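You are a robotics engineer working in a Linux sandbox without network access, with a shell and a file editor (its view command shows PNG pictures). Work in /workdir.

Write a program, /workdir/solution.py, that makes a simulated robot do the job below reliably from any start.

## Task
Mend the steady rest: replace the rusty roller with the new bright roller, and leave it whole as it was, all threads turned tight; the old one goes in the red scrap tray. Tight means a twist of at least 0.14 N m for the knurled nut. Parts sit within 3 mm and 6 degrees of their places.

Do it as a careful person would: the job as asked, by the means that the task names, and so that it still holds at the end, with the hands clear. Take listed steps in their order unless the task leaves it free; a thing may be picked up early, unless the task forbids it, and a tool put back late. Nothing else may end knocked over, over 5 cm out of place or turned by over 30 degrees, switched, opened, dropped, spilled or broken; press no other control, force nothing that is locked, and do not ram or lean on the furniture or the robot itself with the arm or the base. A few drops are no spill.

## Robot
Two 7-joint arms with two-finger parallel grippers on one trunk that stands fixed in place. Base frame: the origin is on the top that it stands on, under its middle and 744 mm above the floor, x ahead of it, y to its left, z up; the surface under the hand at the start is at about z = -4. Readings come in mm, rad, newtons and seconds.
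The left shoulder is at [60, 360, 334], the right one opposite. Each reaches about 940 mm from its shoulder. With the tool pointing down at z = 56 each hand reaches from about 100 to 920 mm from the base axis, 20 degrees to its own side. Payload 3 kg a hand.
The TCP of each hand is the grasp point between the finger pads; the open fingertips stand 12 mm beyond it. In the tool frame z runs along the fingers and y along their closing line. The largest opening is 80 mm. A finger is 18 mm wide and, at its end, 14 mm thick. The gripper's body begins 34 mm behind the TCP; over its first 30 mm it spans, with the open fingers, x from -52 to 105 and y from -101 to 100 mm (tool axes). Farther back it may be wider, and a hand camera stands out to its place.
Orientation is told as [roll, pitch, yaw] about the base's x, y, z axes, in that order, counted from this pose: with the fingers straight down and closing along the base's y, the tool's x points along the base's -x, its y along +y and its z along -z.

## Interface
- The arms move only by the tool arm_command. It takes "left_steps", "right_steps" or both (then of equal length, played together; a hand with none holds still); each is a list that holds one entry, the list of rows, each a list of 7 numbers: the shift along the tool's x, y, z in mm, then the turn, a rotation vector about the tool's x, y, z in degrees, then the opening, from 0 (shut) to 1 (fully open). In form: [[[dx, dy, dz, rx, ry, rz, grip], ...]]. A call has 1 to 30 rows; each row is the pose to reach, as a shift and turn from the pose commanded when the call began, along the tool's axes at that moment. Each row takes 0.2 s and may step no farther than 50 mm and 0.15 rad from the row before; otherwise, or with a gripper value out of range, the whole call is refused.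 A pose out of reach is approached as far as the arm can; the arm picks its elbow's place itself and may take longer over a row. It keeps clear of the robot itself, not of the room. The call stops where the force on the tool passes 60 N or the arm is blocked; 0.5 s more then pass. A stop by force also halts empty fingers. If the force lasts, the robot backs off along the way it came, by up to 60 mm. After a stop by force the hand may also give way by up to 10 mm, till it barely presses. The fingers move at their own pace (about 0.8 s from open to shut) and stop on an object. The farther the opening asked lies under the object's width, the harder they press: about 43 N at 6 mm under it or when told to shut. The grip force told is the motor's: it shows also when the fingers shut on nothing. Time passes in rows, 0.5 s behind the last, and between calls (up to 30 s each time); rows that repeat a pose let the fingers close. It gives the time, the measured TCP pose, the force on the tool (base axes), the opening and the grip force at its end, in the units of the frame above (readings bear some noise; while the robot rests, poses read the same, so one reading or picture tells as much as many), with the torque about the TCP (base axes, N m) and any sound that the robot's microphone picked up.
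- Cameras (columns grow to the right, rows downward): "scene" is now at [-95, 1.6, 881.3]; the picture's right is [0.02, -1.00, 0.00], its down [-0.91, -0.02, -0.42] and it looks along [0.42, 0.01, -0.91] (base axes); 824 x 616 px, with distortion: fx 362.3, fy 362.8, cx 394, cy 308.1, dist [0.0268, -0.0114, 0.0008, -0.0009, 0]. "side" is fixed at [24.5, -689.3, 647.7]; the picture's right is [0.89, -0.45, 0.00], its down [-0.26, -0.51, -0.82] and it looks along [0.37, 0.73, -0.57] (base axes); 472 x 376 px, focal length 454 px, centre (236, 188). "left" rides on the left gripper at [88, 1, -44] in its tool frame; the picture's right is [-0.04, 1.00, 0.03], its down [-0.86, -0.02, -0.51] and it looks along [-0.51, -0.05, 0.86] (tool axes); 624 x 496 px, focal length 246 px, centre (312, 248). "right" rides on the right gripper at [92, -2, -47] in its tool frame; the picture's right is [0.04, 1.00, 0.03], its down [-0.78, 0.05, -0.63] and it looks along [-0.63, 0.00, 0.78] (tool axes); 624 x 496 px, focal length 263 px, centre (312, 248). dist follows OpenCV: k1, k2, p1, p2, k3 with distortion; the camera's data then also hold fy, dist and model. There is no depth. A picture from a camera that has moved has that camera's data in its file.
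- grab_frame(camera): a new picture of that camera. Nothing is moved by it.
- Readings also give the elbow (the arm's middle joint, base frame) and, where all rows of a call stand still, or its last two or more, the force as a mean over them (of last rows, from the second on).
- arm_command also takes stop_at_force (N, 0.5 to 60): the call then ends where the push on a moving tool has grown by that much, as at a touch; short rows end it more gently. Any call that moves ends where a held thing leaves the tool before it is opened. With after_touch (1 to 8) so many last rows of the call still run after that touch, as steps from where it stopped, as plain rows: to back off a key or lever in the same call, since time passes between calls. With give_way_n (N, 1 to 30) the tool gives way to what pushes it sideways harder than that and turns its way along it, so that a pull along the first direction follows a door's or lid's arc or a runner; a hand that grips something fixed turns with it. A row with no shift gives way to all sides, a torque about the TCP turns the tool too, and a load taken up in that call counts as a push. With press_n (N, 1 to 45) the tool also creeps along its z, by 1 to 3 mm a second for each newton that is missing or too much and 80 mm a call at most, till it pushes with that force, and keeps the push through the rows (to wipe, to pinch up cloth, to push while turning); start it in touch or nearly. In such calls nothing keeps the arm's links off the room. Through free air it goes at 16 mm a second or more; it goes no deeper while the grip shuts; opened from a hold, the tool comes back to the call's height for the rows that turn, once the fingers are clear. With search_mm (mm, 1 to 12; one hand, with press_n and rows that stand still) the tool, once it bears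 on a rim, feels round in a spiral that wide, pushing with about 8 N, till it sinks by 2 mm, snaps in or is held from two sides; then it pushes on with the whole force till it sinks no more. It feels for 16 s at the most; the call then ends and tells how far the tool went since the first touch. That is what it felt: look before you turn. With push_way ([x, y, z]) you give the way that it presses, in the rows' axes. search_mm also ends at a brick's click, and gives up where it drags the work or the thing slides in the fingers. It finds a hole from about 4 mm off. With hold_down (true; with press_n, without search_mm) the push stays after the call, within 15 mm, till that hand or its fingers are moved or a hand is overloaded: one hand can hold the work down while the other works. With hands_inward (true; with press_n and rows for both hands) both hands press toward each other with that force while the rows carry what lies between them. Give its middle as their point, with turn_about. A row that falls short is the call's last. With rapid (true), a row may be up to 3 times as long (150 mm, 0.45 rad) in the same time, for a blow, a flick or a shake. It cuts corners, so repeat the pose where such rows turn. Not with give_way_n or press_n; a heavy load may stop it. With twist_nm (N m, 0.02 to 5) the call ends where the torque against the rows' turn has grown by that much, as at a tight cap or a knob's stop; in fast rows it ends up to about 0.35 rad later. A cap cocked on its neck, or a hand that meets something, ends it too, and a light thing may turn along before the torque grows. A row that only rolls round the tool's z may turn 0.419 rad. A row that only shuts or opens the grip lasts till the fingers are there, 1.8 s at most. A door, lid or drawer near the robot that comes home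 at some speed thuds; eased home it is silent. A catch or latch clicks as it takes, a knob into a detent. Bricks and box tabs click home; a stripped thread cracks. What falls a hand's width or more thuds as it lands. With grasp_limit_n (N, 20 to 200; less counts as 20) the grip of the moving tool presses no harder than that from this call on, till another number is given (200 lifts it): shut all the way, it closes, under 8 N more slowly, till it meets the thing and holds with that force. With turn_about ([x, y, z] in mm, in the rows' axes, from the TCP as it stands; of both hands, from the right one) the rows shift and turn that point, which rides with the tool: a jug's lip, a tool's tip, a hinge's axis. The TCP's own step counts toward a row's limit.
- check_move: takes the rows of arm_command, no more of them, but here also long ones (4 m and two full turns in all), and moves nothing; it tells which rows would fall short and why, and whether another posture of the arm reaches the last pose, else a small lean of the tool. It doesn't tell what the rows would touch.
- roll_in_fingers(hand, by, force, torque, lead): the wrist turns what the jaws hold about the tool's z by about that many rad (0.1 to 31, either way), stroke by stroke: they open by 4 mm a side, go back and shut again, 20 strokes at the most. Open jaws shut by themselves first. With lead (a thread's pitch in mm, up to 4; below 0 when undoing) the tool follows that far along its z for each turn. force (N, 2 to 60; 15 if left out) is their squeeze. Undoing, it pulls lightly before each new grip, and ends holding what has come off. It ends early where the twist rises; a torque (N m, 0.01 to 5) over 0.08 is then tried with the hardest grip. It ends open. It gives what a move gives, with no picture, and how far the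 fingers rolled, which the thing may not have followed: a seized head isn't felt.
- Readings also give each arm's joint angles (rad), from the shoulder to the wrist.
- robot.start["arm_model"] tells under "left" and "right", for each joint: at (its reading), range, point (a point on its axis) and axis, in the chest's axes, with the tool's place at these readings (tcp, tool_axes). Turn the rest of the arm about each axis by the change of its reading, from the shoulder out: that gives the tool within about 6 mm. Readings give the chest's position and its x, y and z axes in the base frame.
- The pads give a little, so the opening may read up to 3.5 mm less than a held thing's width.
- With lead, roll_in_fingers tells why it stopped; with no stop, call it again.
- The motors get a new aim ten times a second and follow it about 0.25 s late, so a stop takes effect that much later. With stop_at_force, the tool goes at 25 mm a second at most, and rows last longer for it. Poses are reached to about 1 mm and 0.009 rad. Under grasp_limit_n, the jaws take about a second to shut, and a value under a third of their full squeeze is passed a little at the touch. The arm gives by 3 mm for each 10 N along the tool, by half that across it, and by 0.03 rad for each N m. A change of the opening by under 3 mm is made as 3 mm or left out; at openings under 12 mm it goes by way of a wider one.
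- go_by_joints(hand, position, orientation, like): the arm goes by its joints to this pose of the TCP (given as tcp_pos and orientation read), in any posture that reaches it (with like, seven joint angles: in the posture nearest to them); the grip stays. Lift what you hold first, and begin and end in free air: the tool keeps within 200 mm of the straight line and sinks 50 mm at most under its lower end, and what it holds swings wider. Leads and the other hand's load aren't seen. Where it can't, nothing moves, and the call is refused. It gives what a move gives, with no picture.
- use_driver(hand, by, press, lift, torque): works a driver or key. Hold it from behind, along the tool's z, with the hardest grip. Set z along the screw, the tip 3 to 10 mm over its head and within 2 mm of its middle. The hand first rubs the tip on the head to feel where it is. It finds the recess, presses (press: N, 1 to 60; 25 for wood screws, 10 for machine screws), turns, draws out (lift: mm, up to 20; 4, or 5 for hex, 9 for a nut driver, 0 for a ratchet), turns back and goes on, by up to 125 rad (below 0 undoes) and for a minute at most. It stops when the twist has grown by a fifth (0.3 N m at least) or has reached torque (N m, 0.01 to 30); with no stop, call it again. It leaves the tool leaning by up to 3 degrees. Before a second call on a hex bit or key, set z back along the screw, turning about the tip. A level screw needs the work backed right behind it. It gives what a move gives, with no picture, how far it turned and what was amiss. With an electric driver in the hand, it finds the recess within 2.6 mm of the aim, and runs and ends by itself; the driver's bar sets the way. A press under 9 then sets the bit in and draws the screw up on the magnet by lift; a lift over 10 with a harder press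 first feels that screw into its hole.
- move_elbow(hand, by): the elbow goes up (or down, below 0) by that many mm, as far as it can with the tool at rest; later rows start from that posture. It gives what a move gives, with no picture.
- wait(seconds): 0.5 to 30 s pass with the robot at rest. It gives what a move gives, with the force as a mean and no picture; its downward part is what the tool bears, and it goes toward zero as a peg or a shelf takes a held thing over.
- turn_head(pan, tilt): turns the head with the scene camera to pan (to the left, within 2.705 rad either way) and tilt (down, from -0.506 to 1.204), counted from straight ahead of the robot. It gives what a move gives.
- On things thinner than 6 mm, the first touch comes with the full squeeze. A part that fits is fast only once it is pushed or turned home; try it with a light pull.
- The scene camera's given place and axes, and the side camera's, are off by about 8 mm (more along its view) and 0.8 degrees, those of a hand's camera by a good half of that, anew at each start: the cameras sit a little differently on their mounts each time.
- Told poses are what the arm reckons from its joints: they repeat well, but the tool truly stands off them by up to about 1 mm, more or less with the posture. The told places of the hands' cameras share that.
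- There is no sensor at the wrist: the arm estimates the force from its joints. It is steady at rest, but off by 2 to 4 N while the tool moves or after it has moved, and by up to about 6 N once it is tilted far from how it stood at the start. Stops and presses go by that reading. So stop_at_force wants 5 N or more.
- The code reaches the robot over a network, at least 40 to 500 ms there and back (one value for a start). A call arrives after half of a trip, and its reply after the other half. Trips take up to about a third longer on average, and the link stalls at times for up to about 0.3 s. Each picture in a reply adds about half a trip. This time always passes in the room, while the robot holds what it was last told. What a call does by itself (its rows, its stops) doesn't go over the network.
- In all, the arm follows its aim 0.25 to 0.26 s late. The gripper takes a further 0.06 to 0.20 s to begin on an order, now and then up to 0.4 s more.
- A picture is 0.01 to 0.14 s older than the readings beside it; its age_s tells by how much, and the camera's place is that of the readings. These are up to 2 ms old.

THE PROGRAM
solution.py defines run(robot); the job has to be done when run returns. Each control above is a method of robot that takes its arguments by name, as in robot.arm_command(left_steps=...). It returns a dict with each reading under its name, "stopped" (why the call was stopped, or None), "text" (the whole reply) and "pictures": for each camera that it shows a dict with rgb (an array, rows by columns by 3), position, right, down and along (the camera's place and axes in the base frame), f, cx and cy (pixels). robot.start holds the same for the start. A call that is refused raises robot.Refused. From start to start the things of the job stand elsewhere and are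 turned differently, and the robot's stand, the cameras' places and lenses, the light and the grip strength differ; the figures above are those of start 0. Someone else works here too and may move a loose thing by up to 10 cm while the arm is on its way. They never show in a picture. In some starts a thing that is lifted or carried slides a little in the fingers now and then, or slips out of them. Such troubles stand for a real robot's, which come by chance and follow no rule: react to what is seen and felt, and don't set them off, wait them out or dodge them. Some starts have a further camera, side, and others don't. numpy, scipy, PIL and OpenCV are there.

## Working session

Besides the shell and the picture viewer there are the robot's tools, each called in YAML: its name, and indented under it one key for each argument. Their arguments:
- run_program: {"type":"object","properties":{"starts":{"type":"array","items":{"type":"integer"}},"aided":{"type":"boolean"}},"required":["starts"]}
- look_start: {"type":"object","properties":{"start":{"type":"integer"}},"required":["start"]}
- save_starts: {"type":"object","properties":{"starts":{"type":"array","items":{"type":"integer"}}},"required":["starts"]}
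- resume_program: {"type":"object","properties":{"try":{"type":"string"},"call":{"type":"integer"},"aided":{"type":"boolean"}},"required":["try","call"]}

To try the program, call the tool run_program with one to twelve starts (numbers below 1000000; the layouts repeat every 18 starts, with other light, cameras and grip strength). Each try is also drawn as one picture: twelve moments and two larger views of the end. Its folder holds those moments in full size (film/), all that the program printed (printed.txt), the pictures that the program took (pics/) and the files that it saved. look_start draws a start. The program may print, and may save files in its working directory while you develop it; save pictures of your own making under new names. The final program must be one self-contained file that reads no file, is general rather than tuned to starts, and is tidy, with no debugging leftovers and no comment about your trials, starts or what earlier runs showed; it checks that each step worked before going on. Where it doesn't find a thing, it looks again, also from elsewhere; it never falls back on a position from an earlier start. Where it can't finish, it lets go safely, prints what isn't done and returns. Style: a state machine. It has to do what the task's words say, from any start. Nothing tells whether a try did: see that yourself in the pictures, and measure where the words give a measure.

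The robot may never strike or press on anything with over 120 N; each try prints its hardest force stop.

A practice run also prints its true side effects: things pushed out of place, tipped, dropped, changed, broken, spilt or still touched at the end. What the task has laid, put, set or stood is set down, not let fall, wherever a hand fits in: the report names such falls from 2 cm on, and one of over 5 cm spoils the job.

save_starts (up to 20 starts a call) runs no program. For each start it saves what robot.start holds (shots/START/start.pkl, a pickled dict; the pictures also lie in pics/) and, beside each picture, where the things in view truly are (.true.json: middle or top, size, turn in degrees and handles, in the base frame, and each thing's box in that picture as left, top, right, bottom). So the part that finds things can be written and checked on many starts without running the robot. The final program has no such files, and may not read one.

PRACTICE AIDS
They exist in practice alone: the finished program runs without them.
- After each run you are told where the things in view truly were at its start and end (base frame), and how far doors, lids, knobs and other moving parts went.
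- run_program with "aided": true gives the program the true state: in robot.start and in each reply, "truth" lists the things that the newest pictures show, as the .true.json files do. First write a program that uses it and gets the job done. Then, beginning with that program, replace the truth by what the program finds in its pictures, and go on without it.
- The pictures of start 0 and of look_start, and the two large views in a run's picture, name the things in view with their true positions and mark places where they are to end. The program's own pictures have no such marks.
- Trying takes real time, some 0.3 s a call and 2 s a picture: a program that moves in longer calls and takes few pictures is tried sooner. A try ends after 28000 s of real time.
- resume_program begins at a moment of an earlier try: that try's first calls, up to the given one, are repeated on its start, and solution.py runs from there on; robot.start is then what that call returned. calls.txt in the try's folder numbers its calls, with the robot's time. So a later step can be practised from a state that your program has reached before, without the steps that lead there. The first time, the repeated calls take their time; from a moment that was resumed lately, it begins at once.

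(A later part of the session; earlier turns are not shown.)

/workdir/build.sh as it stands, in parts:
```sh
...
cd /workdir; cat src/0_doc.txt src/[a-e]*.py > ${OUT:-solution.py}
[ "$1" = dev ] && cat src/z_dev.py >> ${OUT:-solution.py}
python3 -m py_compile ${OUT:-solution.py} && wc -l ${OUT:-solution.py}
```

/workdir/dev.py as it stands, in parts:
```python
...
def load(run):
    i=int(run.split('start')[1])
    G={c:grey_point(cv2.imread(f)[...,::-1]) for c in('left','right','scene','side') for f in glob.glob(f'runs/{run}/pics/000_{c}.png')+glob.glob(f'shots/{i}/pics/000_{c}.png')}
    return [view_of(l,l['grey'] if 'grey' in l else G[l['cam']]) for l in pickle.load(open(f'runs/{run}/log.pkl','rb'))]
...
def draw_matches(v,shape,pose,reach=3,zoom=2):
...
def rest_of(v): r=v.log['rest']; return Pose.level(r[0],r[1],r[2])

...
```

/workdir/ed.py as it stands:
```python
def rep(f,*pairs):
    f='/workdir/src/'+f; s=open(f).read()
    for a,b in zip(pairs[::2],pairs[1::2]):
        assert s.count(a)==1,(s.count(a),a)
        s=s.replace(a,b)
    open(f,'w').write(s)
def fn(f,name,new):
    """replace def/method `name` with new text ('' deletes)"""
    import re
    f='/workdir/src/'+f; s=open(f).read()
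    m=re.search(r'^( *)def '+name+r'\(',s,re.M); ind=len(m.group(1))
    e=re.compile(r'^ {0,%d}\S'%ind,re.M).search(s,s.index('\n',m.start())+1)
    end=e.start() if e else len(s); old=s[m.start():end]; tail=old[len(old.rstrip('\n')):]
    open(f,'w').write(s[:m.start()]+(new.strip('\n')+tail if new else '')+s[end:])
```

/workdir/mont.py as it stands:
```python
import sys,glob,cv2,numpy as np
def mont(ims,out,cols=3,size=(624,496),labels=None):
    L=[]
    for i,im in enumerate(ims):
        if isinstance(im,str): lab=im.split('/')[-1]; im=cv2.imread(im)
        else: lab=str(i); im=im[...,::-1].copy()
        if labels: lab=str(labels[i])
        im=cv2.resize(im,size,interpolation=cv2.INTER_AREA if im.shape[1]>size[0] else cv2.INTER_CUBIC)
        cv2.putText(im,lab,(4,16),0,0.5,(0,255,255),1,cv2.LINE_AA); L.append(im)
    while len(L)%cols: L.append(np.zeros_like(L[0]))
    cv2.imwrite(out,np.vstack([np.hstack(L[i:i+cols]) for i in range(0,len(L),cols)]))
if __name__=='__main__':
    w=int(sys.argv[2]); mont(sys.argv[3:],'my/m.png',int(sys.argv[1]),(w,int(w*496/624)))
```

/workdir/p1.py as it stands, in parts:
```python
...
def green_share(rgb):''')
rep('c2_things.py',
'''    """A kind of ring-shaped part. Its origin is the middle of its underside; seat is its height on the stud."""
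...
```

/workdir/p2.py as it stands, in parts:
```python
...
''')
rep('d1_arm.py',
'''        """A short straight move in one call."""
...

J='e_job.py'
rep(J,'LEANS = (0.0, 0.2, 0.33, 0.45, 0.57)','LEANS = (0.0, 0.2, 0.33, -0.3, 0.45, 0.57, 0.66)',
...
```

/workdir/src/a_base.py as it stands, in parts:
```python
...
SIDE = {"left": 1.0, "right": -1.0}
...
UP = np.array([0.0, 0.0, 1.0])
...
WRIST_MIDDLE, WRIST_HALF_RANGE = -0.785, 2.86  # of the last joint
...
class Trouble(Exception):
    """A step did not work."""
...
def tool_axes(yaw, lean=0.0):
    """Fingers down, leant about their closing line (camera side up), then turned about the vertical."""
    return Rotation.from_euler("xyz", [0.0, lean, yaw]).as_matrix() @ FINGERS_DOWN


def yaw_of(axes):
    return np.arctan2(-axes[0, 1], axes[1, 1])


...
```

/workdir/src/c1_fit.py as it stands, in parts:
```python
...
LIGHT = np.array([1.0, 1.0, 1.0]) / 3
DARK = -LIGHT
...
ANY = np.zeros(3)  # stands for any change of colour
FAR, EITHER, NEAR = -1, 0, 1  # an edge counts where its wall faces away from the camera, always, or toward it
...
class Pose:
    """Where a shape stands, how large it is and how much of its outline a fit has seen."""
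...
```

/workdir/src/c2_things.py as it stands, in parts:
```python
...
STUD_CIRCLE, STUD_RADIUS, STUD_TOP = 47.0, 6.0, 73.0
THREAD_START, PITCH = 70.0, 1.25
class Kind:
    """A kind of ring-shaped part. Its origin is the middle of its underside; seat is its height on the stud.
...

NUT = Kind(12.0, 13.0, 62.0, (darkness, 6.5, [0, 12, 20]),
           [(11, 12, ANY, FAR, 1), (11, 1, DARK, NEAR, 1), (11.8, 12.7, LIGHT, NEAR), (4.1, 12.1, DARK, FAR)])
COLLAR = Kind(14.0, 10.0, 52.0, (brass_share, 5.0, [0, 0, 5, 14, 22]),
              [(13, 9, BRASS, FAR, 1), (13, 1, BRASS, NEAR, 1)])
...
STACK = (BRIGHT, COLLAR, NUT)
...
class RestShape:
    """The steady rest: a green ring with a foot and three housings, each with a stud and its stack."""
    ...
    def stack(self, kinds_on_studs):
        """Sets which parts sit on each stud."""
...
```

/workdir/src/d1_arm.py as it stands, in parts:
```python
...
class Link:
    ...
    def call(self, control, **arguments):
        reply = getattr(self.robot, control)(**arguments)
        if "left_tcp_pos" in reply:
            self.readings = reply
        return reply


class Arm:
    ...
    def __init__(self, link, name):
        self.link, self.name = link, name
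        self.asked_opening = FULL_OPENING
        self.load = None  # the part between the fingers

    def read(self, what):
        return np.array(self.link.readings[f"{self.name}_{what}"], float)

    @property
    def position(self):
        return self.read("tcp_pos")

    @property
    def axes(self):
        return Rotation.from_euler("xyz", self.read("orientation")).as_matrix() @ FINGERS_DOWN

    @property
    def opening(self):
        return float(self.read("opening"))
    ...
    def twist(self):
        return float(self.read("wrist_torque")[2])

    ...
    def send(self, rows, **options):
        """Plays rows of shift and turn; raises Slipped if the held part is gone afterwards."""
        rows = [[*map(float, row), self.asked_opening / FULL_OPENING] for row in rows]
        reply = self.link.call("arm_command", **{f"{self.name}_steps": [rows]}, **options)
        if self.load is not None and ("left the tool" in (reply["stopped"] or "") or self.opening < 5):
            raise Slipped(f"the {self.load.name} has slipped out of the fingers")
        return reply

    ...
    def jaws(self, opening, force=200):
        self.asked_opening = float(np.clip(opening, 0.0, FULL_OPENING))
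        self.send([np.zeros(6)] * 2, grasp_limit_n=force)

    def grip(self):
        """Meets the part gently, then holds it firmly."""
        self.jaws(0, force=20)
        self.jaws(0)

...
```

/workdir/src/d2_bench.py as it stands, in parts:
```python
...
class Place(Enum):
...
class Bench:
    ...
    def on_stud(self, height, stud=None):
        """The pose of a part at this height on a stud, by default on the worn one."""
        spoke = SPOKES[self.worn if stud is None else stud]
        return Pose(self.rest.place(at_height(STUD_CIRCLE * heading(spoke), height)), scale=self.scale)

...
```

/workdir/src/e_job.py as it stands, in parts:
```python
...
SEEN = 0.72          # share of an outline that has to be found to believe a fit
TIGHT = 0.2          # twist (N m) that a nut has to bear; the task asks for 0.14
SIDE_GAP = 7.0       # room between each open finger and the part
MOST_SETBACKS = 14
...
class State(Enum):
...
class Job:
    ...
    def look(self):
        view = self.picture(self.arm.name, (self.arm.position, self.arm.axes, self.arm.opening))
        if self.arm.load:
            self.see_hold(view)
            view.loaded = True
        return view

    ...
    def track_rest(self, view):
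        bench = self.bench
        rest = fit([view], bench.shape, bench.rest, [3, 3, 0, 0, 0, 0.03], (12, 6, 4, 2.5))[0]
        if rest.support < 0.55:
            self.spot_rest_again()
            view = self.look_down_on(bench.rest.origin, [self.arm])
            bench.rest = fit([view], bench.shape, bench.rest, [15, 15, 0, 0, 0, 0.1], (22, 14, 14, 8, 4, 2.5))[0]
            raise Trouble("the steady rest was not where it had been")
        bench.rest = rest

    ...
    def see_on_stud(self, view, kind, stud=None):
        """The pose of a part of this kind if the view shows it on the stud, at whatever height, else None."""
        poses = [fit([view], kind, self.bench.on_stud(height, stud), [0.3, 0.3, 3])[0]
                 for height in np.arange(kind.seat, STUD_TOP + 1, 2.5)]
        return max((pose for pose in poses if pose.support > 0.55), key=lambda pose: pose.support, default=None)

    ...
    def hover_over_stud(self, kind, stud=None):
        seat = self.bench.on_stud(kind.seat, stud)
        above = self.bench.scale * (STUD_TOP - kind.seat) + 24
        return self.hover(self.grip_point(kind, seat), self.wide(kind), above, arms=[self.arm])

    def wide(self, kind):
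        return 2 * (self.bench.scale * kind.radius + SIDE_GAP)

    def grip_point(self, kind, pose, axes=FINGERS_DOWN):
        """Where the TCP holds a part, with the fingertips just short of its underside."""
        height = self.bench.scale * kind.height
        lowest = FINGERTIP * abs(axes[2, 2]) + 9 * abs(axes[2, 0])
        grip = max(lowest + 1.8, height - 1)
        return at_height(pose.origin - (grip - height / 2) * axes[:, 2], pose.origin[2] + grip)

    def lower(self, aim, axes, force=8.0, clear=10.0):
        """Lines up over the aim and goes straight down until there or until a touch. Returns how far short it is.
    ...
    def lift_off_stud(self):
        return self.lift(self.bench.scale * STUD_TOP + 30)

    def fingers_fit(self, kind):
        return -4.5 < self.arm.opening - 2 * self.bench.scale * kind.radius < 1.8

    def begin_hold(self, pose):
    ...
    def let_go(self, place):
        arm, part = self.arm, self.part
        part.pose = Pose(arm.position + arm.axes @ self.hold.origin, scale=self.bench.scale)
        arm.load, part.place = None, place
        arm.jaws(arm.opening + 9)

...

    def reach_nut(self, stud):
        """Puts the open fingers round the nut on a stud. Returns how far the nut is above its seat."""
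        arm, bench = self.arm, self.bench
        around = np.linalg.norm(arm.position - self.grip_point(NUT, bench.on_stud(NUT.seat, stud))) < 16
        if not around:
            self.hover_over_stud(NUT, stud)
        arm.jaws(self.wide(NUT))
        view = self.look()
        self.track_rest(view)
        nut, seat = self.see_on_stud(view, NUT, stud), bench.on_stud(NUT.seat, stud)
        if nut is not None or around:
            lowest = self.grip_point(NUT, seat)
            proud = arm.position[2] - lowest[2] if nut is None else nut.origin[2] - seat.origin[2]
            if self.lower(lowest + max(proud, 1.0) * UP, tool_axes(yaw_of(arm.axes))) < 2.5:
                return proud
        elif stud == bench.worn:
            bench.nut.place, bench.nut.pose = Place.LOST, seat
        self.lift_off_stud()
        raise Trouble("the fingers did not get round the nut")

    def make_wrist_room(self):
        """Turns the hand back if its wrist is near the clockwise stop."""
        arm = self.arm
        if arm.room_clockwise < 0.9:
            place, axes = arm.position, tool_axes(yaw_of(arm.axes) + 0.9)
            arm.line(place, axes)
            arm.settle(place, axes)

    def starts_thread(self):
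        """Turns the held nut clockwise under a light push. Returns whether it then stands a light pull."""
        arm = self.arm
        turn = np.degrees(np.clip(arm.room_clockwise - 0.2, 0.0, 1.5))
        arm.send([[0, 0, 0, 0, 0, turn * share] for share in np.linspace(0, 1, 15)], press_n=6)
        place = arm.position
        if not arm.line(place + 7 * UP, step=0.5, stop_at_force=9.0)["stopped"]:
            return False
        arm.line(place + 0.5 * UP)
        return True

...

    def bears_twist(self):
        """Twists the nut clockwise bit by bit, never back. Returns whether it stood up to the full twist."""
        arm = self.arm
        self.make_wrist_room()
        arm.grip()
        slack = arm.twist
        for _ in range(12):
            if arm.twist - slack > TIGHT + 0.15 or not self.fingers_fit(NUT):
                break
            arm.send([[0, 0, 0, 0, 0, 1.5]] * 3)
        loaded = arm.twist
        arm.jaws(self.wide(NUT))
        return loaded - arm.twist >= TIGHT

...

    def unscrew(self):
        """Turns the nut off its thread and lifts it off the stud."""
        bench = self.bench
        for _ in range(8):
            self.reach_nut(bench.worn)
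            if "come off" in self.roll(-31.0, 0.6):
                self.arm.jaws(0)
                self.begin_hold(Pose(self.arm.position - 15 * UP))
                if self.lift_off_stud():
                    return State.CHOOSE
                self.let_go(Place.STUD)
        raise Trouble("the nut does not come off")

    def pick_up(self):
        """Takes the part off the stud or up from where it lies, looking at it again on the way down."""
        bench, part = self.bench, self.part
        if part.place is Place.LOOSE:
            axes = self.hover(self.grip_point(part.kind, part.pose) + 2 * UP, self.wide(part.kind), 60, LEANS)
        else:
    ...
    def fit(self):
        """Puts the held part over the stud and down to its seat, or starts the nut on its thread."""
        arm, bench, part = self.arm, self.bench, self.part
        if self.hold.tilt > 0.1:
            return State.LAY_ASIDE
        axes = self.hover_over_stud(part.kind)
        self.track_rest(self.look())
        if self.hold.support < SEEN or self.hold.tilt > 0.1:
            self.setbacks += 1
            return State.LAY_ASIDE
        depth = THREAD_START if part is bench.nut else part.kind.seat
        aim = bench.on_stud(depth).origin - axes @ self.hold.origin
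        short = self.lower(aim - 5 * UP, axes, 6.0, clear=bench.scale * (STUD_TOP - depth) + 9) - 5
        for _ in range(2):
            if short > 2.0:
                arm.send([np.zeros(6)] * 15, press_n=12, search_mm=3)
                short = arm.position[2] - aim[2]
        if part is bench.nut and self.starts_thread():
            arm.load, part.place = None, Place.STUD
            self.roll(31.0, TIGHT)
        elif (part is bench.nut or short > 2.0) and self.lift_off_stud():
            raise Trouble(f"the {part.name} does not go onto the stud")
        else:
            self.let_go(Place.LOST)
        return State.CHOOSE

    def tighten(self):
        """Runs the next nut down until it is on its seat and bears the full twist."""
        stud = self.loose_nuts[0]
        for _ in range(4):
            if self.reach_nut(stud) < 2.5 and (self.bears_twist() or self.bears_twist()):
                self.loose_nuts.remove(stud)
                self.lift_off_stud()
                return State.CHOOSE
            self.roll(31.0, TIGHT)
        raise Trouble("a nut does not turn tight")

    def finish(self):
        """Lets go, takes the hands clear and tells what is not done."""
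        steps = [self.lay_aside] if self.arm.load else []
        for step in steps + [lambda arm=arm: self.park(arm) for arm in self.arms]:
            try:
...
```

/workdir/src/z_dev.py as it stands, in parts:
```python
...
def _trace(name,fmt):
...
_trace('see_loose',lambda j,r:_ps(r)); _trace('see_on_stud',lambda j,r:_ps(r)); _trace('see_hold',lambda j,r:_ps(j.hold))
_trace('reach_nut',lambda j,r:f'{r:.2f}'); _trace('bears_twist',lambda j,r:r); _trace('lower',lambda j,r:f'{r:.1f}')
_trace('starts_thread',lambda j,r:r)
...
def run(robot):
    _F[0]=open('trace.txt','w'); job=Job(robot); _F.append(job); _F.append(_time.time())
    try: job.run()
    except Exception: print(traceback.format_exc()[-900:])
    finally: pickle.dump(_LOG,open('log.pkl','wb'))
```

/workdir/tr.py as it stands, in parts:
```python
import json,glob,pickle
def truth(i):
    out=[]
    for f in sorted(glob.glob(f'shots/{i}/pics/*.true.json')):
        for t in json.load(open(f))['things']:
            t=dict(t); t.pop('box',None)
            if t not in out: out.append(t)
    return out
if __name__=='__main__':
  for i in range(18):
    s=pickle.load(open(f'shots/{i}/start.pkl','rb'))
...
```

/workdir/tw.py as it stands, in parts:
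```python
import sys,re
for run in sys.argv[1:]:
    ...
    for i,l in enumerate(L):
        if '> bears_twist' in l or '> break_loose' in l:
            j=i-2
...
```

```bash
cd /workdir; cat > p3.py <<'E'
from ed import rep,fn
J='e_job.py'
rep('c2_things.py','''NUT = Kind(12.0, 13.0, 62.0, (darkness, 6.5, [0, 12, 20]),
           [(11, 12, ANY, FAR, 1), (11, 1, DARK, NEAR, 1), (11.8, 12.7, LIGHT, NEAR), (4.1, 12.1, DARK, FAR)])
''','''NUT, SEATED_NUT = (Kind(12.0, 13.0, 62.0, (darkness, 6.5, [0, 12, 20]),
                        [(11, 12, ANY, FAR, 1), foot, (11.8, 12.7, LIGHT, NEAR), (4.1, 12.3, DARK, FAR)])
                   for foot in [(11, 1, DARK, NEAR, 1), (13, 0, DARK, NEAR)])  # on its seat it darkens the collar
''')
rep(J,'''TIGHT = 0.2          # twist (N m) that a nut has to bear; the task asks for 0.14
''','''TIGHT = 0.14         # twist (N m) that a nut has to bear
TWIST_DOUBT = 0.16   # how far a single reading of the twist may be off
SNUG = 0.08          # a nut that takes less twist than this runs free
''',
'''        poses = [fit([view], kind, self.bench.on_stud(height, stud), [0.3, 0.3, 3])[0]
                 for height in np.arange(kind.seat, STUD_TOP + 1, 2.5)]
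''','''        guesses = [(kind, height) for height in np.arange(kind.seat, STUD_TOP + 1, 2.5)]
        guesses += [(SEATED_NUT, NUT.seat)] * (kind is NUT)
        poses = [fit([view], shape, self.bench.on_stud(height, stud), [0.3, 0.3, 3])[0] for shape, height in guesses]
''','if rest.support < 0.55:','if rest.support < 0.5:',
'''            self.roll(31.0, TIGHT)
        elif''','''            self.roll(CLOCKWISE)
        elif''',
'''SIDE_GAP = ''','''CLOCKWISE = 1.0      # seen from above, about the tool's z
SIDE_GAP = ''')
fn(J,'reach_nut','''
    def grip_nut(self, stud):
        """Shuts the fingers on the nut on a stud. Returns how far the nut is above its seat."""
        arm, bench = self.arm, self.bench
        around = np.linalg.norm(arm.position - self.grip_point(NUT, bench.on_stud(NUT.seat, stud))) < 16
        if not around:
            self.hover_over_stud(NUT, stud)
        arm.jaws(self.wide(NUT))
        view = self.look()
        self.track_rest(view)
        nut, seat = self.see_on_stud(view, NUT, stud), bench.on_stud(NUT.seat, stud)
        lowest = self.grip_point(NUT, seat)
        proud = around * (arm.position[2] - lowest[2]) if nut is None else nut.origin[2] - seat.origin[2]
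        back = max(0.7 - arm.room_to_turn(CLOCKWISE), 0) - max(0.7 - arm.room_to_turn(-CLOCKWISE), 0)
        if self.lower(lowest + max(proud, 1.0) * UP, tool_axes(yaw_of(arm.axes) + back)) < 2.5:
            arm.grip()
            if self.fingers_fit(NUT):
                return proud
            arm.jaws(self.wide(NUT))
        if nut is None and stud == bench.worn:
            bench.nut.place, bench.nut.pose = Place.LOST, seat
        self.lift_off_stud()
        raise Trouble("the fingers did not get hold of the nut")
''')
fn(J,'make_wrist_room','')
rep(J,'arm.room_clockwise - 0.2','arm.room_to_turn(CLOCKWISE) - 0.2')
rep('d1_arm.py','''    @property
    def room_clockwise(self):
        return WRIST_HALF_RANGE + SIDE[self.name] * (''','''    def room_to_turn(self, way):
        return WRIST_HALF_RANGE + way * SIDE[self.name] * (''')
fn(J,'roll','''
    def roll(self, way):
        """Spins the nut stroke by stroke for as long as it runs free. Returns why that stopped, if it did."""
        reply = self.link.call("roll_in_fingers", hand=self.arm.name, by=31 * way, force=30, torque=SNUG,
                               lead=float(way * PITCH * self.bench.scale))
        self.arm.asked_opening = self.arm.opening
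        return reply["stopped"] or ""

    def wrench(self, steps, push):
        """Turns the gripped nut in small steps (degrees) and lets go. Returns the twist that fell off then.

        A push keeps the steady rest from turning along on the bench.
        """
        arm, options = self.arm, dict(press_n=push, hold_down=True) if push else {}
        if push:
            arm.send([np.zeros(6)] * 6, **options)
        slack = arm.twist
        for step in steps:
            if arm.twist - slack < TIGHT + TWIST_DOUBT:
                arm.send([[0, 0, 0, 0, 0, step]] * 3, **options)
        loaded = arm.twist
        arm.jaws(self.wide(NUT))
        return loaded - arm.twist
''')
fn(J,'bears_twist','''
    def bears_twist(self):
        """Twists the gripped nut, never back, until enough readings show it tight; False if they do not."""
        twists = [self.wrench([CLOCKWISE] * 3, 0)]
        while not any(np.mean(twists[-n:]) >= TIGHT + TWIST_DOUBT / n for n in range(1, len(twists) + 1)):
            if len(twists) == 9 or (len(twists) >= 3 and max(twists[-3:]) < SNUG):
                return False
            self.arm.grip()
            twists.append(self.wrench([CLOCKWISE] * 3, 8 if len(twists) % 2 and twists[-1] > SNUG else 0))
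        return True
''')
fn(J,'unscrew','''
    def unscrew(self):
        """Breaks the nut loose, spins it off its thread and lifts it off the stud."""
        stiff = True
        for push in (8, 0, 16, 0, 24, 8, 0, 16):
            self.grip_nut(self.bench.worn)
            if stiff:
                self.wrench([-1.5 * CLOCKWISE] * 4, push)
            reason = self.roll(-CLOCKWISE)
            stiff = "twist" in reason
            if "come off" in reason:
                self.arm.jaws(0)
                self.begin_hold(Pose(self.arm.position - 15 * UP))
                if self.lift_off_stud():
                    return State.CHOOSE
                self.let_go(Place.STUD)
        raise Trouble("the nut does not come off")
''')
fn(J,'tighten','''
    def tighten(self):
        """Runs the next nut down until it is on its seat and bears the full twist."""
        stud = self.loose_nuts[0]
        for attempt in range(6):
            if attempt:
                self.roll(CLOCKWISE)
            if self.grip_nut(stud) < 2.5 and self.bears_twist():
                self.loose_nuts.remove(stud)
                self.lift_off_stud()
                return State.CHOOSE
        self.arm.jaws(self.wide(NUT))
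        self.setbacks += 3
        raise Trouble("a nut does not turn tight")
''')
rep('z_dev.py',"_trace('reach_nut',","_trace('wrench',lambda j,r:f'{r:.2f}'); _trace('grip_nut',")
E
python3 p3.py && ./build.sh dev; sed -i "s/'> bears_twist' in l or '> break_loose' in l/'> wrench' in l/" tw.py; sed -i 's/print(traceback.format_exc()\[-900:\])/print(traceback.format_exc()[-(60 if "DEV ABORT" in traceback.format_exc() else 700):])/' src/z_dev.py; ./build.sh dev; grep -B8 "could not be taken" runs/017_start9/trace.txt | cut -c1-150; ./tt.sh 017_start9 | grep -A3 "LAY_ASIDE" | cut -c1-120
```

```text
1501 solution.py
1501 solution.py
  #190 jaws r t503 [384.0, -164.6, 72.6] [0.001, 0.004, 0.546] F [0.4, -0.1, -1.0] Tz 0.1 op 39.5 {'grasp_limit_n': 200} 
  #191 pic 32 right
   > see_loose [384.3, -164.6, -3.5] sup0.89 tilt0.0
  #192 line r t507 [385.2, -165.2, 20.0] [0.001, 0.004, 0.546] F [0.0, -0.2, -1.1] Tz 0.15 op 39.5 {'stop_at_force': 8.0} 
  #193 line r t508 [384.3, -164.4, 20.2] [0.001, 0.002, 0.546] F [-0.1, -0.4, -0.5] Tz 0.06 op 39.5 {} 
  #194 line r t510 [384.2, -164.6, 11.3] [0.001, 0.002, 0.546] F [-0.4, 1.5, -0.9] Tz 0.16 op 39.5 {'stop_at_force': 8.0} 
   > lower 1.0
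  #195 pic 33 right
!!  Trouble the nut could not be taken
== LAY_ASIDE nut real 439
   > see_hold [0.4, 0.1, 10.6] sup0.82 tilt2.6
  #74 line l t306 [384.3, -164.8, 10.7] [0.0, 0.0, -0.754] F [-0.4, -1.0, 1.7] Tz 0.1 op 24.1 {'stop_at_force': 6.0} ["s
   > lower 8.0
--
== LAY_ASIDE collar real 470
   > see_hold [-0.7, -0.1, 14.5] sup1.00 tilt1.2
  #95 line l t338 [364.2, 232.4, 11.2] [0.0, 0.004, -0.403] F [-0.2, -1.1, 3.4] Tz -0.12 op 28.3 {'stop_at_force': 6.0} 
   > lower 4.8
```

run_program:
  starts: [10,12,13,16,8,6]

```text
start 10: the program ran to its end; ended at 1312 s after 506 calls; force stops 0; side effects: none; picture: runs/019_start10/film.png
truly, at the start (base frame, mm): bright roller middle [312.0, 14.0, 43.0], turned -83.0 degrees; thrust collar middle [312.0, 14.0, 57.0], turned -83.0 degrees; bright roller middle [316.0, 185.0, 8.0], turned -31.0 degrees; thrust collar middle [388.0, -17.0, 57.0], turned -83.0 degrees; bright roller middle [377.0, 65.0, 43.0], turned -83.0 degrees; thrust collar middle [377.0, 65.0, 57.0], turned -83.0 degrees; knurled nut middle [312.0, 14.0, 69.0], turned -83.0 degrees; knurled nut middle [388.0, -17.0, 69.0], turned -83.0 degrees; knurled nut middle [377.0, 65.0, 69.0], turned -83.0 degrees; rusty roller middle [388.0, -17.0, 43.0], turned -83.0 degrees; red scrap tray top [336.0, -257.0, 3.0], turned -81.0 degrees; leaflet middle [656.0, 116.0, 139.0], turned -92.0 degrees; red scrap tray middle [336.0, -257.0, 15.0], turned -81.0 degrees; oilstone middle [643.0, -454.0, 10.0], turned -89.0 degrees; steady rest middle [356.0, 20.0, 36.0], turned -83.0 degrees
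truly, at the end (base frame, mm): bright roller middle [312.0, 12.0, 43.0], turned -83.0 degrees; thrust collar middle [312.0, 12.0, 57.0], turned -83.0 degrees; bright roller middle [388.0, -21.0, 43.0], turned -61.0 degrees; thrust collar middle [389.0, -21.0, 57.0], turned 149.0 degrees; bright roller middle [378.0, 62.0, 43.0], turned -83.0 degrees; thrust collar middle [378.0, 62.0, 57.0], turned -83.0 degrees; knurled nut middle [312.0, 12.0, 69.0], turned -83.0 degrees; knurled nut middle [388.0, -20.0, 69.0], turned -24.0 degrees; knurled nut middle [378.0, 62.0, 69.0], turned -83.0 degrees; rusty roller middle [336.0, -257.0, 12.0], turned -107.0 degrees; red scrap tray top [337.0, -257.0, 3.0], turned -81.0 degrees
TIGHTEN: a nut does not turn tight
The steady rest is mended.

start 12: the program ran to its end; ended at 1264 s after 460 calls; force stops 0; side effects: none; picture: runs/019_start12/film.png
truly, at the start (base frame, mm): bright roller middle [296.0, 108.0, 34.0], turned -99.0 degrees; thrust collar middle [296.0, 108.0, 48.0], turned -99.0 degrees; bright roller middle [225.0, 316.0, 0.0], turned -162.0 degrees; thrust collar middle [359.0, 57.0, 48.0], turned -99.0 degrees; bright roller middle [372.0, 137.0, 34.0], turned -99.0 degrees; thrust collar middle [372.0, 137.0, 48.0], turned -99.0 degrees; knurled nut middle [296.0, 108.0, 60.0], turned -99.0 degrees; knurled nut middle [359.0, 57.0, 60.0], turned 115.0 degrees; knurled nut middle [372.0, 137.0, 60.0], turned -99.0 degrees; rusty roller middle [359.0, 57.0, 34.0], turned -99.0 degrees; red scrap tray top [309.0, -194.0, -5.0], turned -94.0 degrees; leaflet middle [602.0, 8.0, 133.0], turned -91.0 degrees; marker pen middle [615.0, 519.0, 0.0], turned -13.0 degrees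; oilstone middle [654.0, -360.0, 2.0], turned -102.0 degrees
truly, at the end (base frame, mm): bright roller middle [296.0, 108.0, 34.0], turned -99.0 degrees; thrust collar middle [296.0, 108.0, 48.0], turned -99.0 degrees; bright roller middle [359.0, 57.0, 34.0], turned 137.0 degrees; thrust collar middle [359.0, 57.0, 48.0], turned -180.0 degrees; bright roller middle [372.0, 137.0, 34.0], turned -99.0 degrees; thrust collar middle [372.0, 137.0, 48.0], turned -99.0 degrees; knurled nut middle [296.0, 108.0, 60.0], turned -99.0 degrees; knurled nut middle [359.0, 57.0, 60.0], turned -161.0 degrees; knurled nut middle [372.0, 137.0, 60.0], turned -99.0 degrees; rusty roller middle [308.0, -194.0, 4.0], turned -104.0 degrees; red scrap tray top [309.0, -194.0, -5.0], turned -94.0 degrees
PICK_UP: the new roller has slipped out of the fingers
The steady rest is mended.

start 13: the program ran to its end; ended at 1420 s after 506 calls; force stops 0; side effects: none; picture: runs/019_start13/film.png
truly, at the start (base frame, mm): bright roller middle [297.0, 49.0, 45.0], turned -97.0 degrees; thrust collar middle [297.0, 49.0, 60.0], turned -97.0 degrees; bright roller middle [318.0, 342.0, 9.0], turned -114.0 degrees; thrust collar middle [365.0, -3.0, 60.0], turned -97.0 degrees; bright roller middle [376.0, 82.0, 45.0], turned -97.0 degrees; thrust collar middle [376.0, 82.0, 60.0], turned -97.0 degrees; knurled nut middle [297.0, 49.0, 72.0], turned -97.0 degrees; knurled nut middle [365.0, -3.0, 72.0], turned -97.0 degrees; knurled nut middle [376.0, 82.0, 72.0], turned -97.0 degrees; rusty roller middle [365.0, -3.0, 45.0], turned -97.0 degrees; red scrap tray top [267.0, -247.0, 4.0], turned -97.0 degrees; leaflet middle [621.0, 58.0, 138.0], turned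 -97.0 degrees; marker pen middle [725.0, 450.0, 9.0], turned -10.0 degrees; steady rest middle [343.0, 43.0, 38.0], turned -97.0 degrees; red scrap tray middle [267.0, -247.0, 15.0], turned -97.0 degrees
truly, at the end (base frame, mm): bright roller middle [296.0, 50.0, 45.0], turned -98.0 degrees; thrust collar middle [295.0, 50.0, 60.0], turned -98.0 degrees; bright roller middle [363.0, -2.0, 45.0], turned -117.0 degrees; thrust collar middle [363.0, -3.0, 60.0], turned 173.0 degrees; bright roller middle [375.0, 82.0, 45.0], turned -98.0 degrees; thrust collar middle [375.0, 82.0, 60.0], turned -98.0 degrees; knurled nut middle [296.0, 50.0, 72.0], turned -98.0 degrees; knurled nut middle [363.0, -2.0, 72.0], turned 172.0 degrees; knurled nut middle [375.0, 82.0, 72.0], turned -98.0 degrees; rusty roller middle [267.0, -244.0, 13.0], turned -89.0 degrees; red scrap tray top [267.0, -247.0, 4.0], turned -97.0 degrees; oilstone middle [527.0, -515.0, 11.0], turned 75.0 degrees
PICK_UP: the new roller has slipped out of the fingers
PICK_UP: the new roller has moved
TIGHTEN: the steady rest was not where it had been
TIGHTEN: the steady rest was not where it had been
The steady rest is mended.

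start 16: the program ran to its end; ended at 1006 s after 401 calls; force stops 0; side effects: none; picture: runs/019_start16/film.png
truly, at the start (base frame, mm): bright roller middle [234.0, 13.0, 40.0], turned -85.0 degrees; thrust collar middle [234.0, 13.0, 55.0], turned -85.0 degrees; bright roller middle [191.0, 210.0, 5.0], turned 174.0 degrees; thrust collar middle [312.0, -24.0, 55.0], turned -85.0 degrees; bright roller middle [305.0, 61.0, 40.0], turned -85.0 degrees; thrust collar middle [305.0, 61.0, 55.0], turned -85.0 degrees; knurled nut middle [234.0, 13.0, 67.0], turned -85.0 degrees; knurled nut middle [312.0, -24.0, 70.0], turned -141.0 degrees; knurled nut middle [305.0, 61.0, 67.0], turned -85.0 degrees; rusty roller middle [312.0, -24.0, 40.0], turned -85.0 degrees; red scrap tray top [246.0, -253.0, -1.0], turned -83.0 degrees; leaflet middle [541.0, 145.0, 129.0], turned -92.0 degrees; oilstone middle [643.0, -470.0, 6.0], turned -116.0 degrees; steady rest middle [280.0, 16.0, 33.0], turned -85.0 degrees
truly, at the end (base frame, mm): bright roller middle [234.0, 13.0, 40.0], turned -85.0 degrees; thrust collar middle [234.0, 13.0, 55.0], turned -85.0 degrees; bright roller middle [311.0, -24.0, 40.0], turned 2.0 degrees; thrust collar middle [311.0, -24.0, 55.0], turned -97.0 degrees; bright roller middle [304.0, 61.0, 40.0], turned -85.0 degrees; thrust collar middle [305.0, 61.0, 55.0], turned -97.0 degrees; knurled nut middle [234.0, 13.0, 67.0], turned -85.0 degrees; knurled nut middle [311.0, -24.0, 67.0], turned -3.0 degrees; knurled nut middle [304.0, 61.0, 67.0], turned -85.0 degrees; rusty roller middle [245.0, -251.0, 9.0], turned -108.0 degrees; red scrap tray top [246.0, -253.0, -1.0], turned -83.0 degrees
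FIT: the new roller has slipped out of the fingers
The steady rest is mended.

start 8: the program ran to its end; ended at 1135 s after 356 calls; force stops 0; side effects: none; picture: runs/019_start8/film.png
truly, at the start (base frame, mm): bright roller middle [298.0, -60.0, 41.0], turned -82.0 degrees; thrust collar middle [298.0, -60.0, 55.0], turned -82.0 degrees; bright roller middle [242.0, 254.0, 9.0], turned -112.0 degrees; thrust collar middle [371.0, -89.0, 55.0], turned -82.0 degrees; bright roller middle [359.0, -11.0, 41.0], turned -82.0 degrees; thrust collar middle [359.0, -11.0, 55.0], turned -82.0 degrees; knurled nut middle [298.0, -60.0, 66.0], turned -82.0 degrees; knurled nut middle [371.0, -89.0, 66.0], turned -82.0 degrees; knurled nut middle [359.0, -11.0, 66.0], turned -82.0 degrees; rusty roller middle [371.0, -89.0, 41.0], turned -82.0 degrees; red scrap tray top [275.0, -334.0, 4.0], turned -97.0 degrees; leaflet middle [596.0, -71.0, 130.0], turned -90.0 degrees; red scrap tray middle [275.0, -334.0, 16.0], turned -97.0 degrees; oilstone middle [661.0, -539.0, 10.0], turned -118.0 degrees; steady rest middle [340.0, -54.0, 35.0], turned -82.0 degrees; marker pen middle [640.0, 379.0, 9.0], turned -13.0 degrees
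truly, at the end (base frame, mm): bright roller middle [297.0, -62.0, 41.0], turned -82.0 degrees; thrust collar middle [297.0, -62.0, 55.0], turned -82.0 degrees; bright roller middle [369.0, -92.0, 41.0], turned -151.0 degrees; thrust collar middle [369.0, -92.0, 55.0], turned -53.0 degrees; bright roller middle [359.0, -15.0, 41.0], turned -82.0 degrees; thrust collar middle [359.0, -15.0, 55.0], turned -82.0 degrees; knurled nut middle [297.0, -62.0, 66.0], turned -82.0 degrees; knurled nut middle [369.0, -92.0, 66.0], turned 133.0 degrees; knurled nut middle [359.0, -15.0, 66.0], turned -82.0 degrees; rusty roller middle [298.0, -331.0, 13.0], turned -132.0 degrees; red scrap tray top [275.0, -334.0, 4.0], turned -97.0 degrees; red scrap tray middle [275.0, -334.0, 16.0], turned -97.0 degrees
PICK_UP: the right hand did not get to [243. 254.  77.]
The steady rest is mended.

start 6: the program ran to its end; ended at 535 s after 197 calls; force stops 0; side effects: none; picture: runs/019_start6/film.png
truly, at the start (base frame, mm): bright roller middle [236.0, 95.0, 39.0], turned -90.0 degrees; thrust collar middle [236.0, 95.0, 54.0], turned -90.0 degrees; bright roller middle [239.0, 341.0, 4.0], turned -62.0 degrees; thrust collar middle [309.0, 53.0, 54.0], turned -90.0 degrees; bright roller middle [309.0, 136.0, 39.0], turned -90.0 degrees; thrust collar middle [309.0, 136.0, 54.0], turned -90.0 degrees; knurled nut middle [236.0, 95.0, 66.0], turned -90.0 degrees; knurled nut middle [309.0, 53.0, 66.0], turned -90.0 degrees; knurled nut middle [309.0, 136.0, 66.0], turned -90.0 degrees; rusty roller middle [309.0, 53.0, 39.0], turned -90.0 degrees; red scrap tray top [254.0, -186.0, 0.0], turned -90.0 degrees; leaflet middle [561.0, 15.0, 122.0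], turned -87.0 degrees; marker pen middle [608.0, 556.0, 4.0], turned -46.0 degrees; steady rest middle [282.0, 95.0, 33.0], turned -90.0 degrees; red scrap tray middle [254.0, -186.0, 11.0], turned -90.0 degrees
truly, at the end (base frame, mm): bright roller middle [236.0, 95.0, 39.0], turned -90.0 degrees; thrust collar middle [236.0, 95.0, 54.0], turned -90.0 degrees; bright roller middle [198.0, 371.0, 4.0], turned -61.0 degrees; thrust collar middle [398.0, 272.0, 0.0], turned -54.0 degrees; bright roller middle [309.0, 137.0, 39.0], turned -90.0 degrees; thrust collar middle [309.0, 137.0, 54.0], turned -90.0 degrees; knurled nut middle [236.0, 95.0, 66.0], turned -90.0 degrees; knurled nut middle [384.0, -88.0, 2.0], turned 5.0 degrees; knurled nut middle [309.0, 137.0, 66.0], turned -90.0 degrees; rusty roller middle [254.0, -183.0, 9.0], turned -80.0 degrees; red scrap tray top [254.0, -186.0, 0.0], turned -90.0 degrees; steady rest middle [281.0, 95.0, 33.0], turned -90.0 degrees; leaflet middle [561.0, 15.0, 122.0], turned -87.0 degrees
PICK_UP: the new roller has moved
PICK_UP: no hand gets to [198. 370.  13.]
PICK_UP: no hand gets to [198. 370.  13.]
PICK_UP: no hand gets to [198. 370.  13.]
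    ^^^^^^^^^^^^^^^^^^^^^^^^^^^^^^^
RuntimeError: DEV ABORT
```

```bash
cd /workdir; cat > nut.sh <<'E'
#!/bin/bash
for r in "$@"; do echo -n "$r: "; grep "== UNS\|== TIG\|== FIT nut\|> wrench\|> grip_nut\|'by'\|!!" runs/$r/trace.txt | sed -E "s/.*fingers rolled: (-?[0-9]+\.[0-9]).*strokes: ([0-9]+)'(.*stopped: (.{12}))?.*/R\1\/\2\4/; s/ *> wrench /w/; s/ *> grip_nut /h/; s/== (...).*/|\1/; s/!!.*/!!/" | tr '\n' ' '; echo; done
E
chmod +x nut.sh; ./nut.sh 019_start{10,12,13,16,8,6}; grep -h "'by'" runs/019*/trace.txt | grep -o "stopped: [^']*" | sort | uniq -c; grep -B7 -A4 "did not get to" runs/019_start8/trace.txt | cut -c1-250
```

```text
019_start10: |UNS h0.38 w-0.22 R-0.0/2the twist at h0.47 w-0.06 R-0.0/2the twist at h0.55 w0.00 R-16.2/6 h1.36 R-12.9/5 h3.84 R-12.9/5 h6.49 R-6.6/3it has come  |FIT R16.5/6 |TIG h3.18 R12.4/6the twist at h0.66 w0.06 w0.08 w0.11 w0.10 w0.00 w-0.01 w0.00 R16.5/6 h0.56 w0.14 w0.24 w0.00 w-0.01 w-0.01 R16.2/6 h0.52 w0.18 w0.26 w0.00 w0.01 w0.00 R16.0/6 h0.64 w0.18 w0.18 w0.01 w0.00 w0.01 R16.2/6 h0.60 w0.28 w0.15 w0.00 w0.00 w0.00 !! |TIG h0.66 w0.27 w0.29 |TIG h0.52 w0.23 w0.26 |TIG h0.16 w0.25 w0.28 
019_start12: |UNS h1.06 w-0.14 R-15.0/6 h4.56 R-10.1/6 h6.56 R-10.1/4it has come  !! |FIT R13.6/5 |TIG h4.44 R13.2/5 h1.86 w-0.01 w0.02 w0.01 R7.7/5the twist at h1.12 w0.09 w0.18 w0.14 w0.14 w0.00 w0.00 w0.00 R15.2/7 h-0.06 w0.16 w0.16 w-0.01 w0.00 w-0.01 R16.2/6 h0.02 w0.18 w0.50 |TIG h0.32 w0.63 |TIG h-0.65 w0.51 
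019_start13: |UNS h0.32 w-0.19 R0.0/2the twist at h0.07 w-0.14 R0.0/2the twist at h0.29 w-0.03 R-14.6/6 h1.17 R-10.1/5 h2.08 R-13.2/5 h4.96 R-13.2/5 h7.54 R-3.8/2it has come  !! !! |FIT R16.7/6 |TIG !! |TIG h5.39 R15.0/6 h2.90 R6.1/4the twist at !! |TIG h0.51 w0.14 w0.27 w0.00 w-0.01 w0.00 R17.9/7 h1.70 w0.18 w0.19 w0.00 w0.00 w0.00 R16.0/6 h1.41 w0.24 w0.42 |TIG h1.42 w0.48 |TIG h0.50 w0.49 
019_start16: |UNS h2.32 w-0.07 R-16.5/6 h6.44 R-12.9/5 h8.79 R-6.6/5it has come  !! |FIT R15.8/6 |TIG h5.40 R13.7/5 h2.64 R10.6/6the twist at h1.20 w0.11 w0.05 w0.13 w0.18 w0.01 w-0.01 w0.00 R18.8/7 h0.59 w0.33 |TIG h0.33 w0.23 w0.19 w0.03 w0.00 w0.03 R0.0/2the twist at h1.60 w0.11 w0.28 w0.42 |TIG h0.02 w0.22 w0.20 w0.26 
019_start8: |UNS h0.28 w-0.04 R-13.4/6 h3.27 R-12.9/5 h5.69 R-12.9/5 h8.19 R-6.8/3it has come  !! |FIT R15.8/6 |TIG h5.53 R16.0/6 h2.76 R9.8/5the twist at h0.73 w-0.10 w0.02 w-0.02 R0.5/2the twist at h0.46 w0.08 w0.11 w0.11 w0.15 w-0.01 w-0.01 w-0.01 R16.9/6 h1.14 w0.44 |TIG h0.54 w0.35 |TIG h0.06 w0.42 
019_start6: |UNS h0.86 w-0.15 R-0.0/2the twist at h0.74 w-0.02 R-13.9/6 h4.05 R-13.0/5 h6.06 R-12.9/5 h8.88 R-6.6/3it has come  !! !! !! !! 
      6 stopped: it has come off its thread and is still held
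     12 stopped: the twist at the wrist rose to the torque asked for
  #141 pic 19 right
   > see_loose [298.0, -331.2, 3.2] sup0.98 tilt0.0
== PICK_UP new roller real 746
  #143 travel r t486 [255.4, 93.4, 93.0] [-0.007, 0.085, 0.967] F [-2.1, 1.0, 0.6] Tz 0.08 op 51.7 {} 
  #144 travel r t490 [245.8, 224.3, 80.6] [0.003, 0.016, 1.224] F [-1.7, -1.4, 1.1] Tz 0.0 op 51.7 {} 
  #145 travel r t492 [245.9, 224.2, 80.7] [0.003, 0.014, 1.224] F [-1.8, -1.4, 1.0] Tz 0.01 op 51.7 {} 
  #146 travel r t493 [245.9, 224.2, 80.7] [0.003, 0.014, 1.224] F [-1.9, -1.4, 1.0] Tz -0.01 op 51.7 {} 
!!  Trouble the right hand did not get to [243. 254.  77.]
== PICK_UP new roller real 755
  #147 travel r t500 [350.6, -187.1, 283.8] [0.005, 0.0, 0.262] F [-2.6, 0.1, 0.6] Tz -0.08 op 51.7 {} 
  #148 travel r t503 [380.1, -299.2, 340.1] [-0.007, -0.002, 0.0] F [-2.7, 0.0, 0.8] Tz -0.07 op 51.7 {} 
  #149 take_arm r t509 [380.4, -299.8, 340.1] [-0.002, -0.004, 0.0] F [-0.4, -0.9, 1.2] Tz -0.07 op 51.7 {} 
```

```bash
cd /workdir && grep -n -A32 "> grip_nut 0.56" runs/019_start10/trace.txt | cut -c1-260 | sed 's/^[0-9]*-//'
```

```text
384:   > grip_nut 0.56
  #306 wrench r t863 [388.2, -19.6, 75.8] [0.0, 0.005, -0.904] F [-0.5, -0.6, -1.1] Tz 0.33 op 23.1 {} 
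  #307 wrench r t864 [388.2, -19.6, 75.8] [0.0, 0.005, -0.92] F [-1.1, -0.3, -1.6] Tz 0.31 op 23.1 {} 
  #308 wrench r t866 [388.2, -19.6, 75.8] [-0.001, 0.005, -0.937] F [-0.7, -0.4, -1.0] Tz 0.28 op 23.1 {} 
  #309 jaws r t867 [388.2, -19.6, 75.7] [-0.002, 0.005, -0.946] F [-1.0, 0.1, -1.4] Tz 0.14 op 38.3 {'grasp_limit_n': 200} 
   > wrench 0.14
  #310 jaws r t869 [388.3, -19.6, 75.7] [-0.002, 0.005, -0.946] F [-0.7, 0.2, -1.1] Tz 0.16 op 23.8 {'grasp_limit_n': 20} 
  #311 jaws r t870 [388.3, -19.5, 75.7] [0.004, 0.0, -0.946] F [-0.3, 0.5, -0.9] Tz 0.18 op 23.1 {'grasp_limit_n': 200} 
  #312 wrench r t872 [388.3, -19.5, 75.7] [0.002, 0.0, -0.946] F [-2.9, -2.2, 7.6] Tz 0.17 op 23.1 {'press_n': 8, 'hold_down': 1} 
  #313 wrench r t873 [388.3, -19.5, 75.7] [0.002, 0.0, -0.955] F [-3.3, -3.4, 10.7] Tz 0.26 op 23.1 {'press_n': 8, 'hold_down': 1} 
  #314 wrench r t874 [388.3, -19.5, 75.7] [0.002, 0.0, -0.97] F [-2.5, -2.9, 7.7] Tz 0.32 op 23.1 {'press_n': 8, 'hold_down': 1} 
  #315 wrench r t875 [388.2, -19.5, 75.6] [0.002, 0.0, -0.988] F [-2.9, -3.7, 6.7] Tz 0.37 op 23.4 {'press_n': 8, 'hold_down': 1} 
  #316 jaws r t876 [388.0, -19.4, 72.6] [0.002, 0.0, -0.997] F [-0.4, -1.7, -0.5] Tz 0.13 op 38.3 {'grasp_limit_n': 200} 
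   > wrench 0.24
  #317 jaws r t878 [388.0, -19.5, 72.6] [0.0, 0.0, -0.997] F [-0.4, -1.8, -0.3] Tz 0.12 op 27.4 {'grasp_limit_n': 20} 
  #318 jaws r t879 [388.0, -19.5, 72.6] [0.0, 0.0, -0.997] F [-0.3, -1.5, -0.2] Tz 0.12 op 27.1 {'grasp_limit_n': 200} 
  #319 wrench r t880 [388.0, -19.5, 72.6] [0.0, 0.0, -1.014] F [-0.9, -2.1, -0.6] Tz 0.12 op 27.1 {} 
  #320 wrench r t881 [388.0, -19.5, 72.6] [0.0, 0.0, -1.031] F [-0.8, -1.8, 0.1] Tz 0.09 op 27.1 {} 
  #321 wrench r t882 [388.0, -19.5, 72.6] [0.0, 0.0, -1.045] F [-1.6, -1.5, 0.4] Tz 0.1 op 27.1 {} 
  #322 jaws r t884 [388.0, -19.5, 72.5] [0.0, 0.0, -1.045] F [-1.6, -1.7, 0.2] Tz 0.1 op 38.0 {'grasp_limit_n': 200} 
   > wrench 0.00
  #323 jaws r t885 [388.0, -19.5, 72.5] [0.0, 0.0, -1.045] F [-1.8, -1.7, 0.2] Tz 0.1 op 27.4 {'grasp_limit_n': 20} 
  #324 jaws r t886 [388.0, -19.5, 72.5] [0.0, 0.0, -1.045] F [-1.5, -1.6, 0.4] Tz 0.1 op 27.1 {'grasp_limit_n': 200} 
  #325 wrench r t887 [387.9, -19.5, 72.5] [0.0, 0.0, -1.065] F [-1.0, -1.2, -0.3] Tz 0.12 op 27.1 {} 
  #326 wrench r t888 [387.9, -19.5, 72.5] [0.0, 0.0, -1.081] F [-0.8, -1.2, -0.6] Tz 0.15 op 27.1 {} 
  #327 wrench r t890 [387.9, -19.5, 72.5] [0.0, 0.0, -1.099] F [-0.3, -2.2, -1.4] Tz 0.17 op 27.1 {} 
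  #328 jaws r t891 [387.9, -19.5, 72.4] [0.0, 0.0, -1.099] F [-0.2, -2.2, -1.5] Tz 0.18 op 38.0 {'grasp_limit_n': 200} 
   > wrench -0.01
  #329 jaws r t892 [387.9, -19.5, 72.4] [0.0, 0.0, -1.099] F [-0.1, -2.1, -1.1] Tz 0.19 op 27.4 {'grasp_limit_n': 20} 
  #330 jaws r t894 [387.9, -19.5, 72.4] [0.0, 0.0, -1.099] F [-0.3, -2.1, -1.3] Tz 0.18 op 27.1 {'grasp_limit_n': 200} 
  #331 wrench r t895 [387.9, -19.5, 72.4] [0.0, 0.0, -1.117] F [-0.7, -2.0, -1.3] Tz 0.12 op 27.1 {} 
  #332 wrench r t896 [387.9, -19.5, 72.4] [-0.002, 0.0, -1.134] F [-1.7, -2.3, -1.1] Tz 0.06 op 27.1 {} 
  #333 wrench r t897 [387.9, -19.6, 72.4] [-0.002, 0.0, -1.152] F [-1.9, -1.6, -0.9] Tz 0.0 op 27.1 {} 
```

```bash
cd /workdir && grep -B9 "rest was not" runs/019_start13/trace.txt | grep "pic\|jaws" | cut -c1-100; grep "> calib" runs/019_start13/trace.txt; cat > t15.py <<'E'
from dev import *
S=RestShape(); S.stack([(),STACK,STACK])
V=load('019_start13'); ims=[]
for k,v in enumerate(V):
    if v.tag=='grip_nut':
        r=fit([v],S,rest_of(v),[3,3,0,0,0,.03],(12,6,4,2.5))[0]; r2=fit([v],S,rest_of(v),[3,3,2,.01,.01,.03],(12,6,4,2.5))[0]; print(k,v.tool[0].round(),'%.2f %.2f'%(r.support,r2.support),(r2.origin-r.origin).round(1),np.degrees(r2.tilt).round(1))
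        if r.support<.5: ims.append(draw_matches(v,S,r,zoom=2)[200:,:])
cv2.imwrite('my/m.png',ims[0][...,::-1])
E
python3 t15.py
```

```text
  #343 pic 46 right
  #347 pic 47 scene
  #353 pic 48 right
  #375 jaws r t1097 [364.3, -2.5, 78.8] [-0.012, -0.005, -0.291] F [-1.0, -1.2, -2.4] Tz -0.09 op 38
  #376 pic 51 right
  #380 pic 52 scene
  #384 pic 53 right
   > calibrate_hand [346.3, 42.6, -0.5] sup0.96 tilt0.0 s1.049 mount[-1.273, 5.632, -5.551, 0.012, -0.002, -0.005] rust[0.66 0.   0.  ]
   > calibrate_hand [345.9, 42.3, -0.6] sup0.98 tilt0.0 s1.043 mount[-0.52, 2.029, -2.985, -0.005, 0.004, -0.001] rust[0.6 0.  0. ]
12 [365.  -3. 114.] 0.90 0.91 [ 0.   0.  -0.2] 0.1
13 [365.  -3.  77.] 0.79 0.88 [-0.2 -0.4 -0.6] 0.1
14 [364.  -3.  79.] 0.84 0.84 [-0.2 -0.1 -0.4] 0.1
15 [365.  -4.  75.] 0.73 0.83 [-0.1 -0.1 -0.7] 0.3
16 [365.  -3.  81.] 0.82 0.85 [-0.2 -0.1 -0.3] 0.3
17 [365.  -3.  82.] 0.85 0.82 [-0.1 -0.1 -0.2] 0.2
18 [365.  -4.  87.] 0.85 0.90 [-0.1 -0.  -0.2] 0.1
46 [364.  -2.  83.] 0.45 0.89 [-0.3  0.3  1.3] 0.1
49 [363.  -2. 114.] 0.63 0.91 [ 0.3 -1.   1.4] 0.1
50 [364.  -2.  80.] 0.59 0.92 [-0.9  0.3  1.3] 0.1
51 [364.  -2.  79.] 0.49 0.81 [-0.3 -1.2  1.3] 0.1
54 [363.  -2. 114.] 0.56 0.91 [ 0.4 -1.1  1.5] 0.1
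55 [364.  -2.  75.] 0.51 0.88 [-1.   0.8  1.7] 0.2
56 [364.  -2.  75.] 0.64 0.92 [-0.9  0.4  1.2] 0.2
57 [375.  83. 113.] 0.62 0.99 [ 0.3 -0.6  1.1] 0.2
58 [296.  51. 113.] 0.64 0.85 [-0.2 -0.7  1.3] 0.3
```

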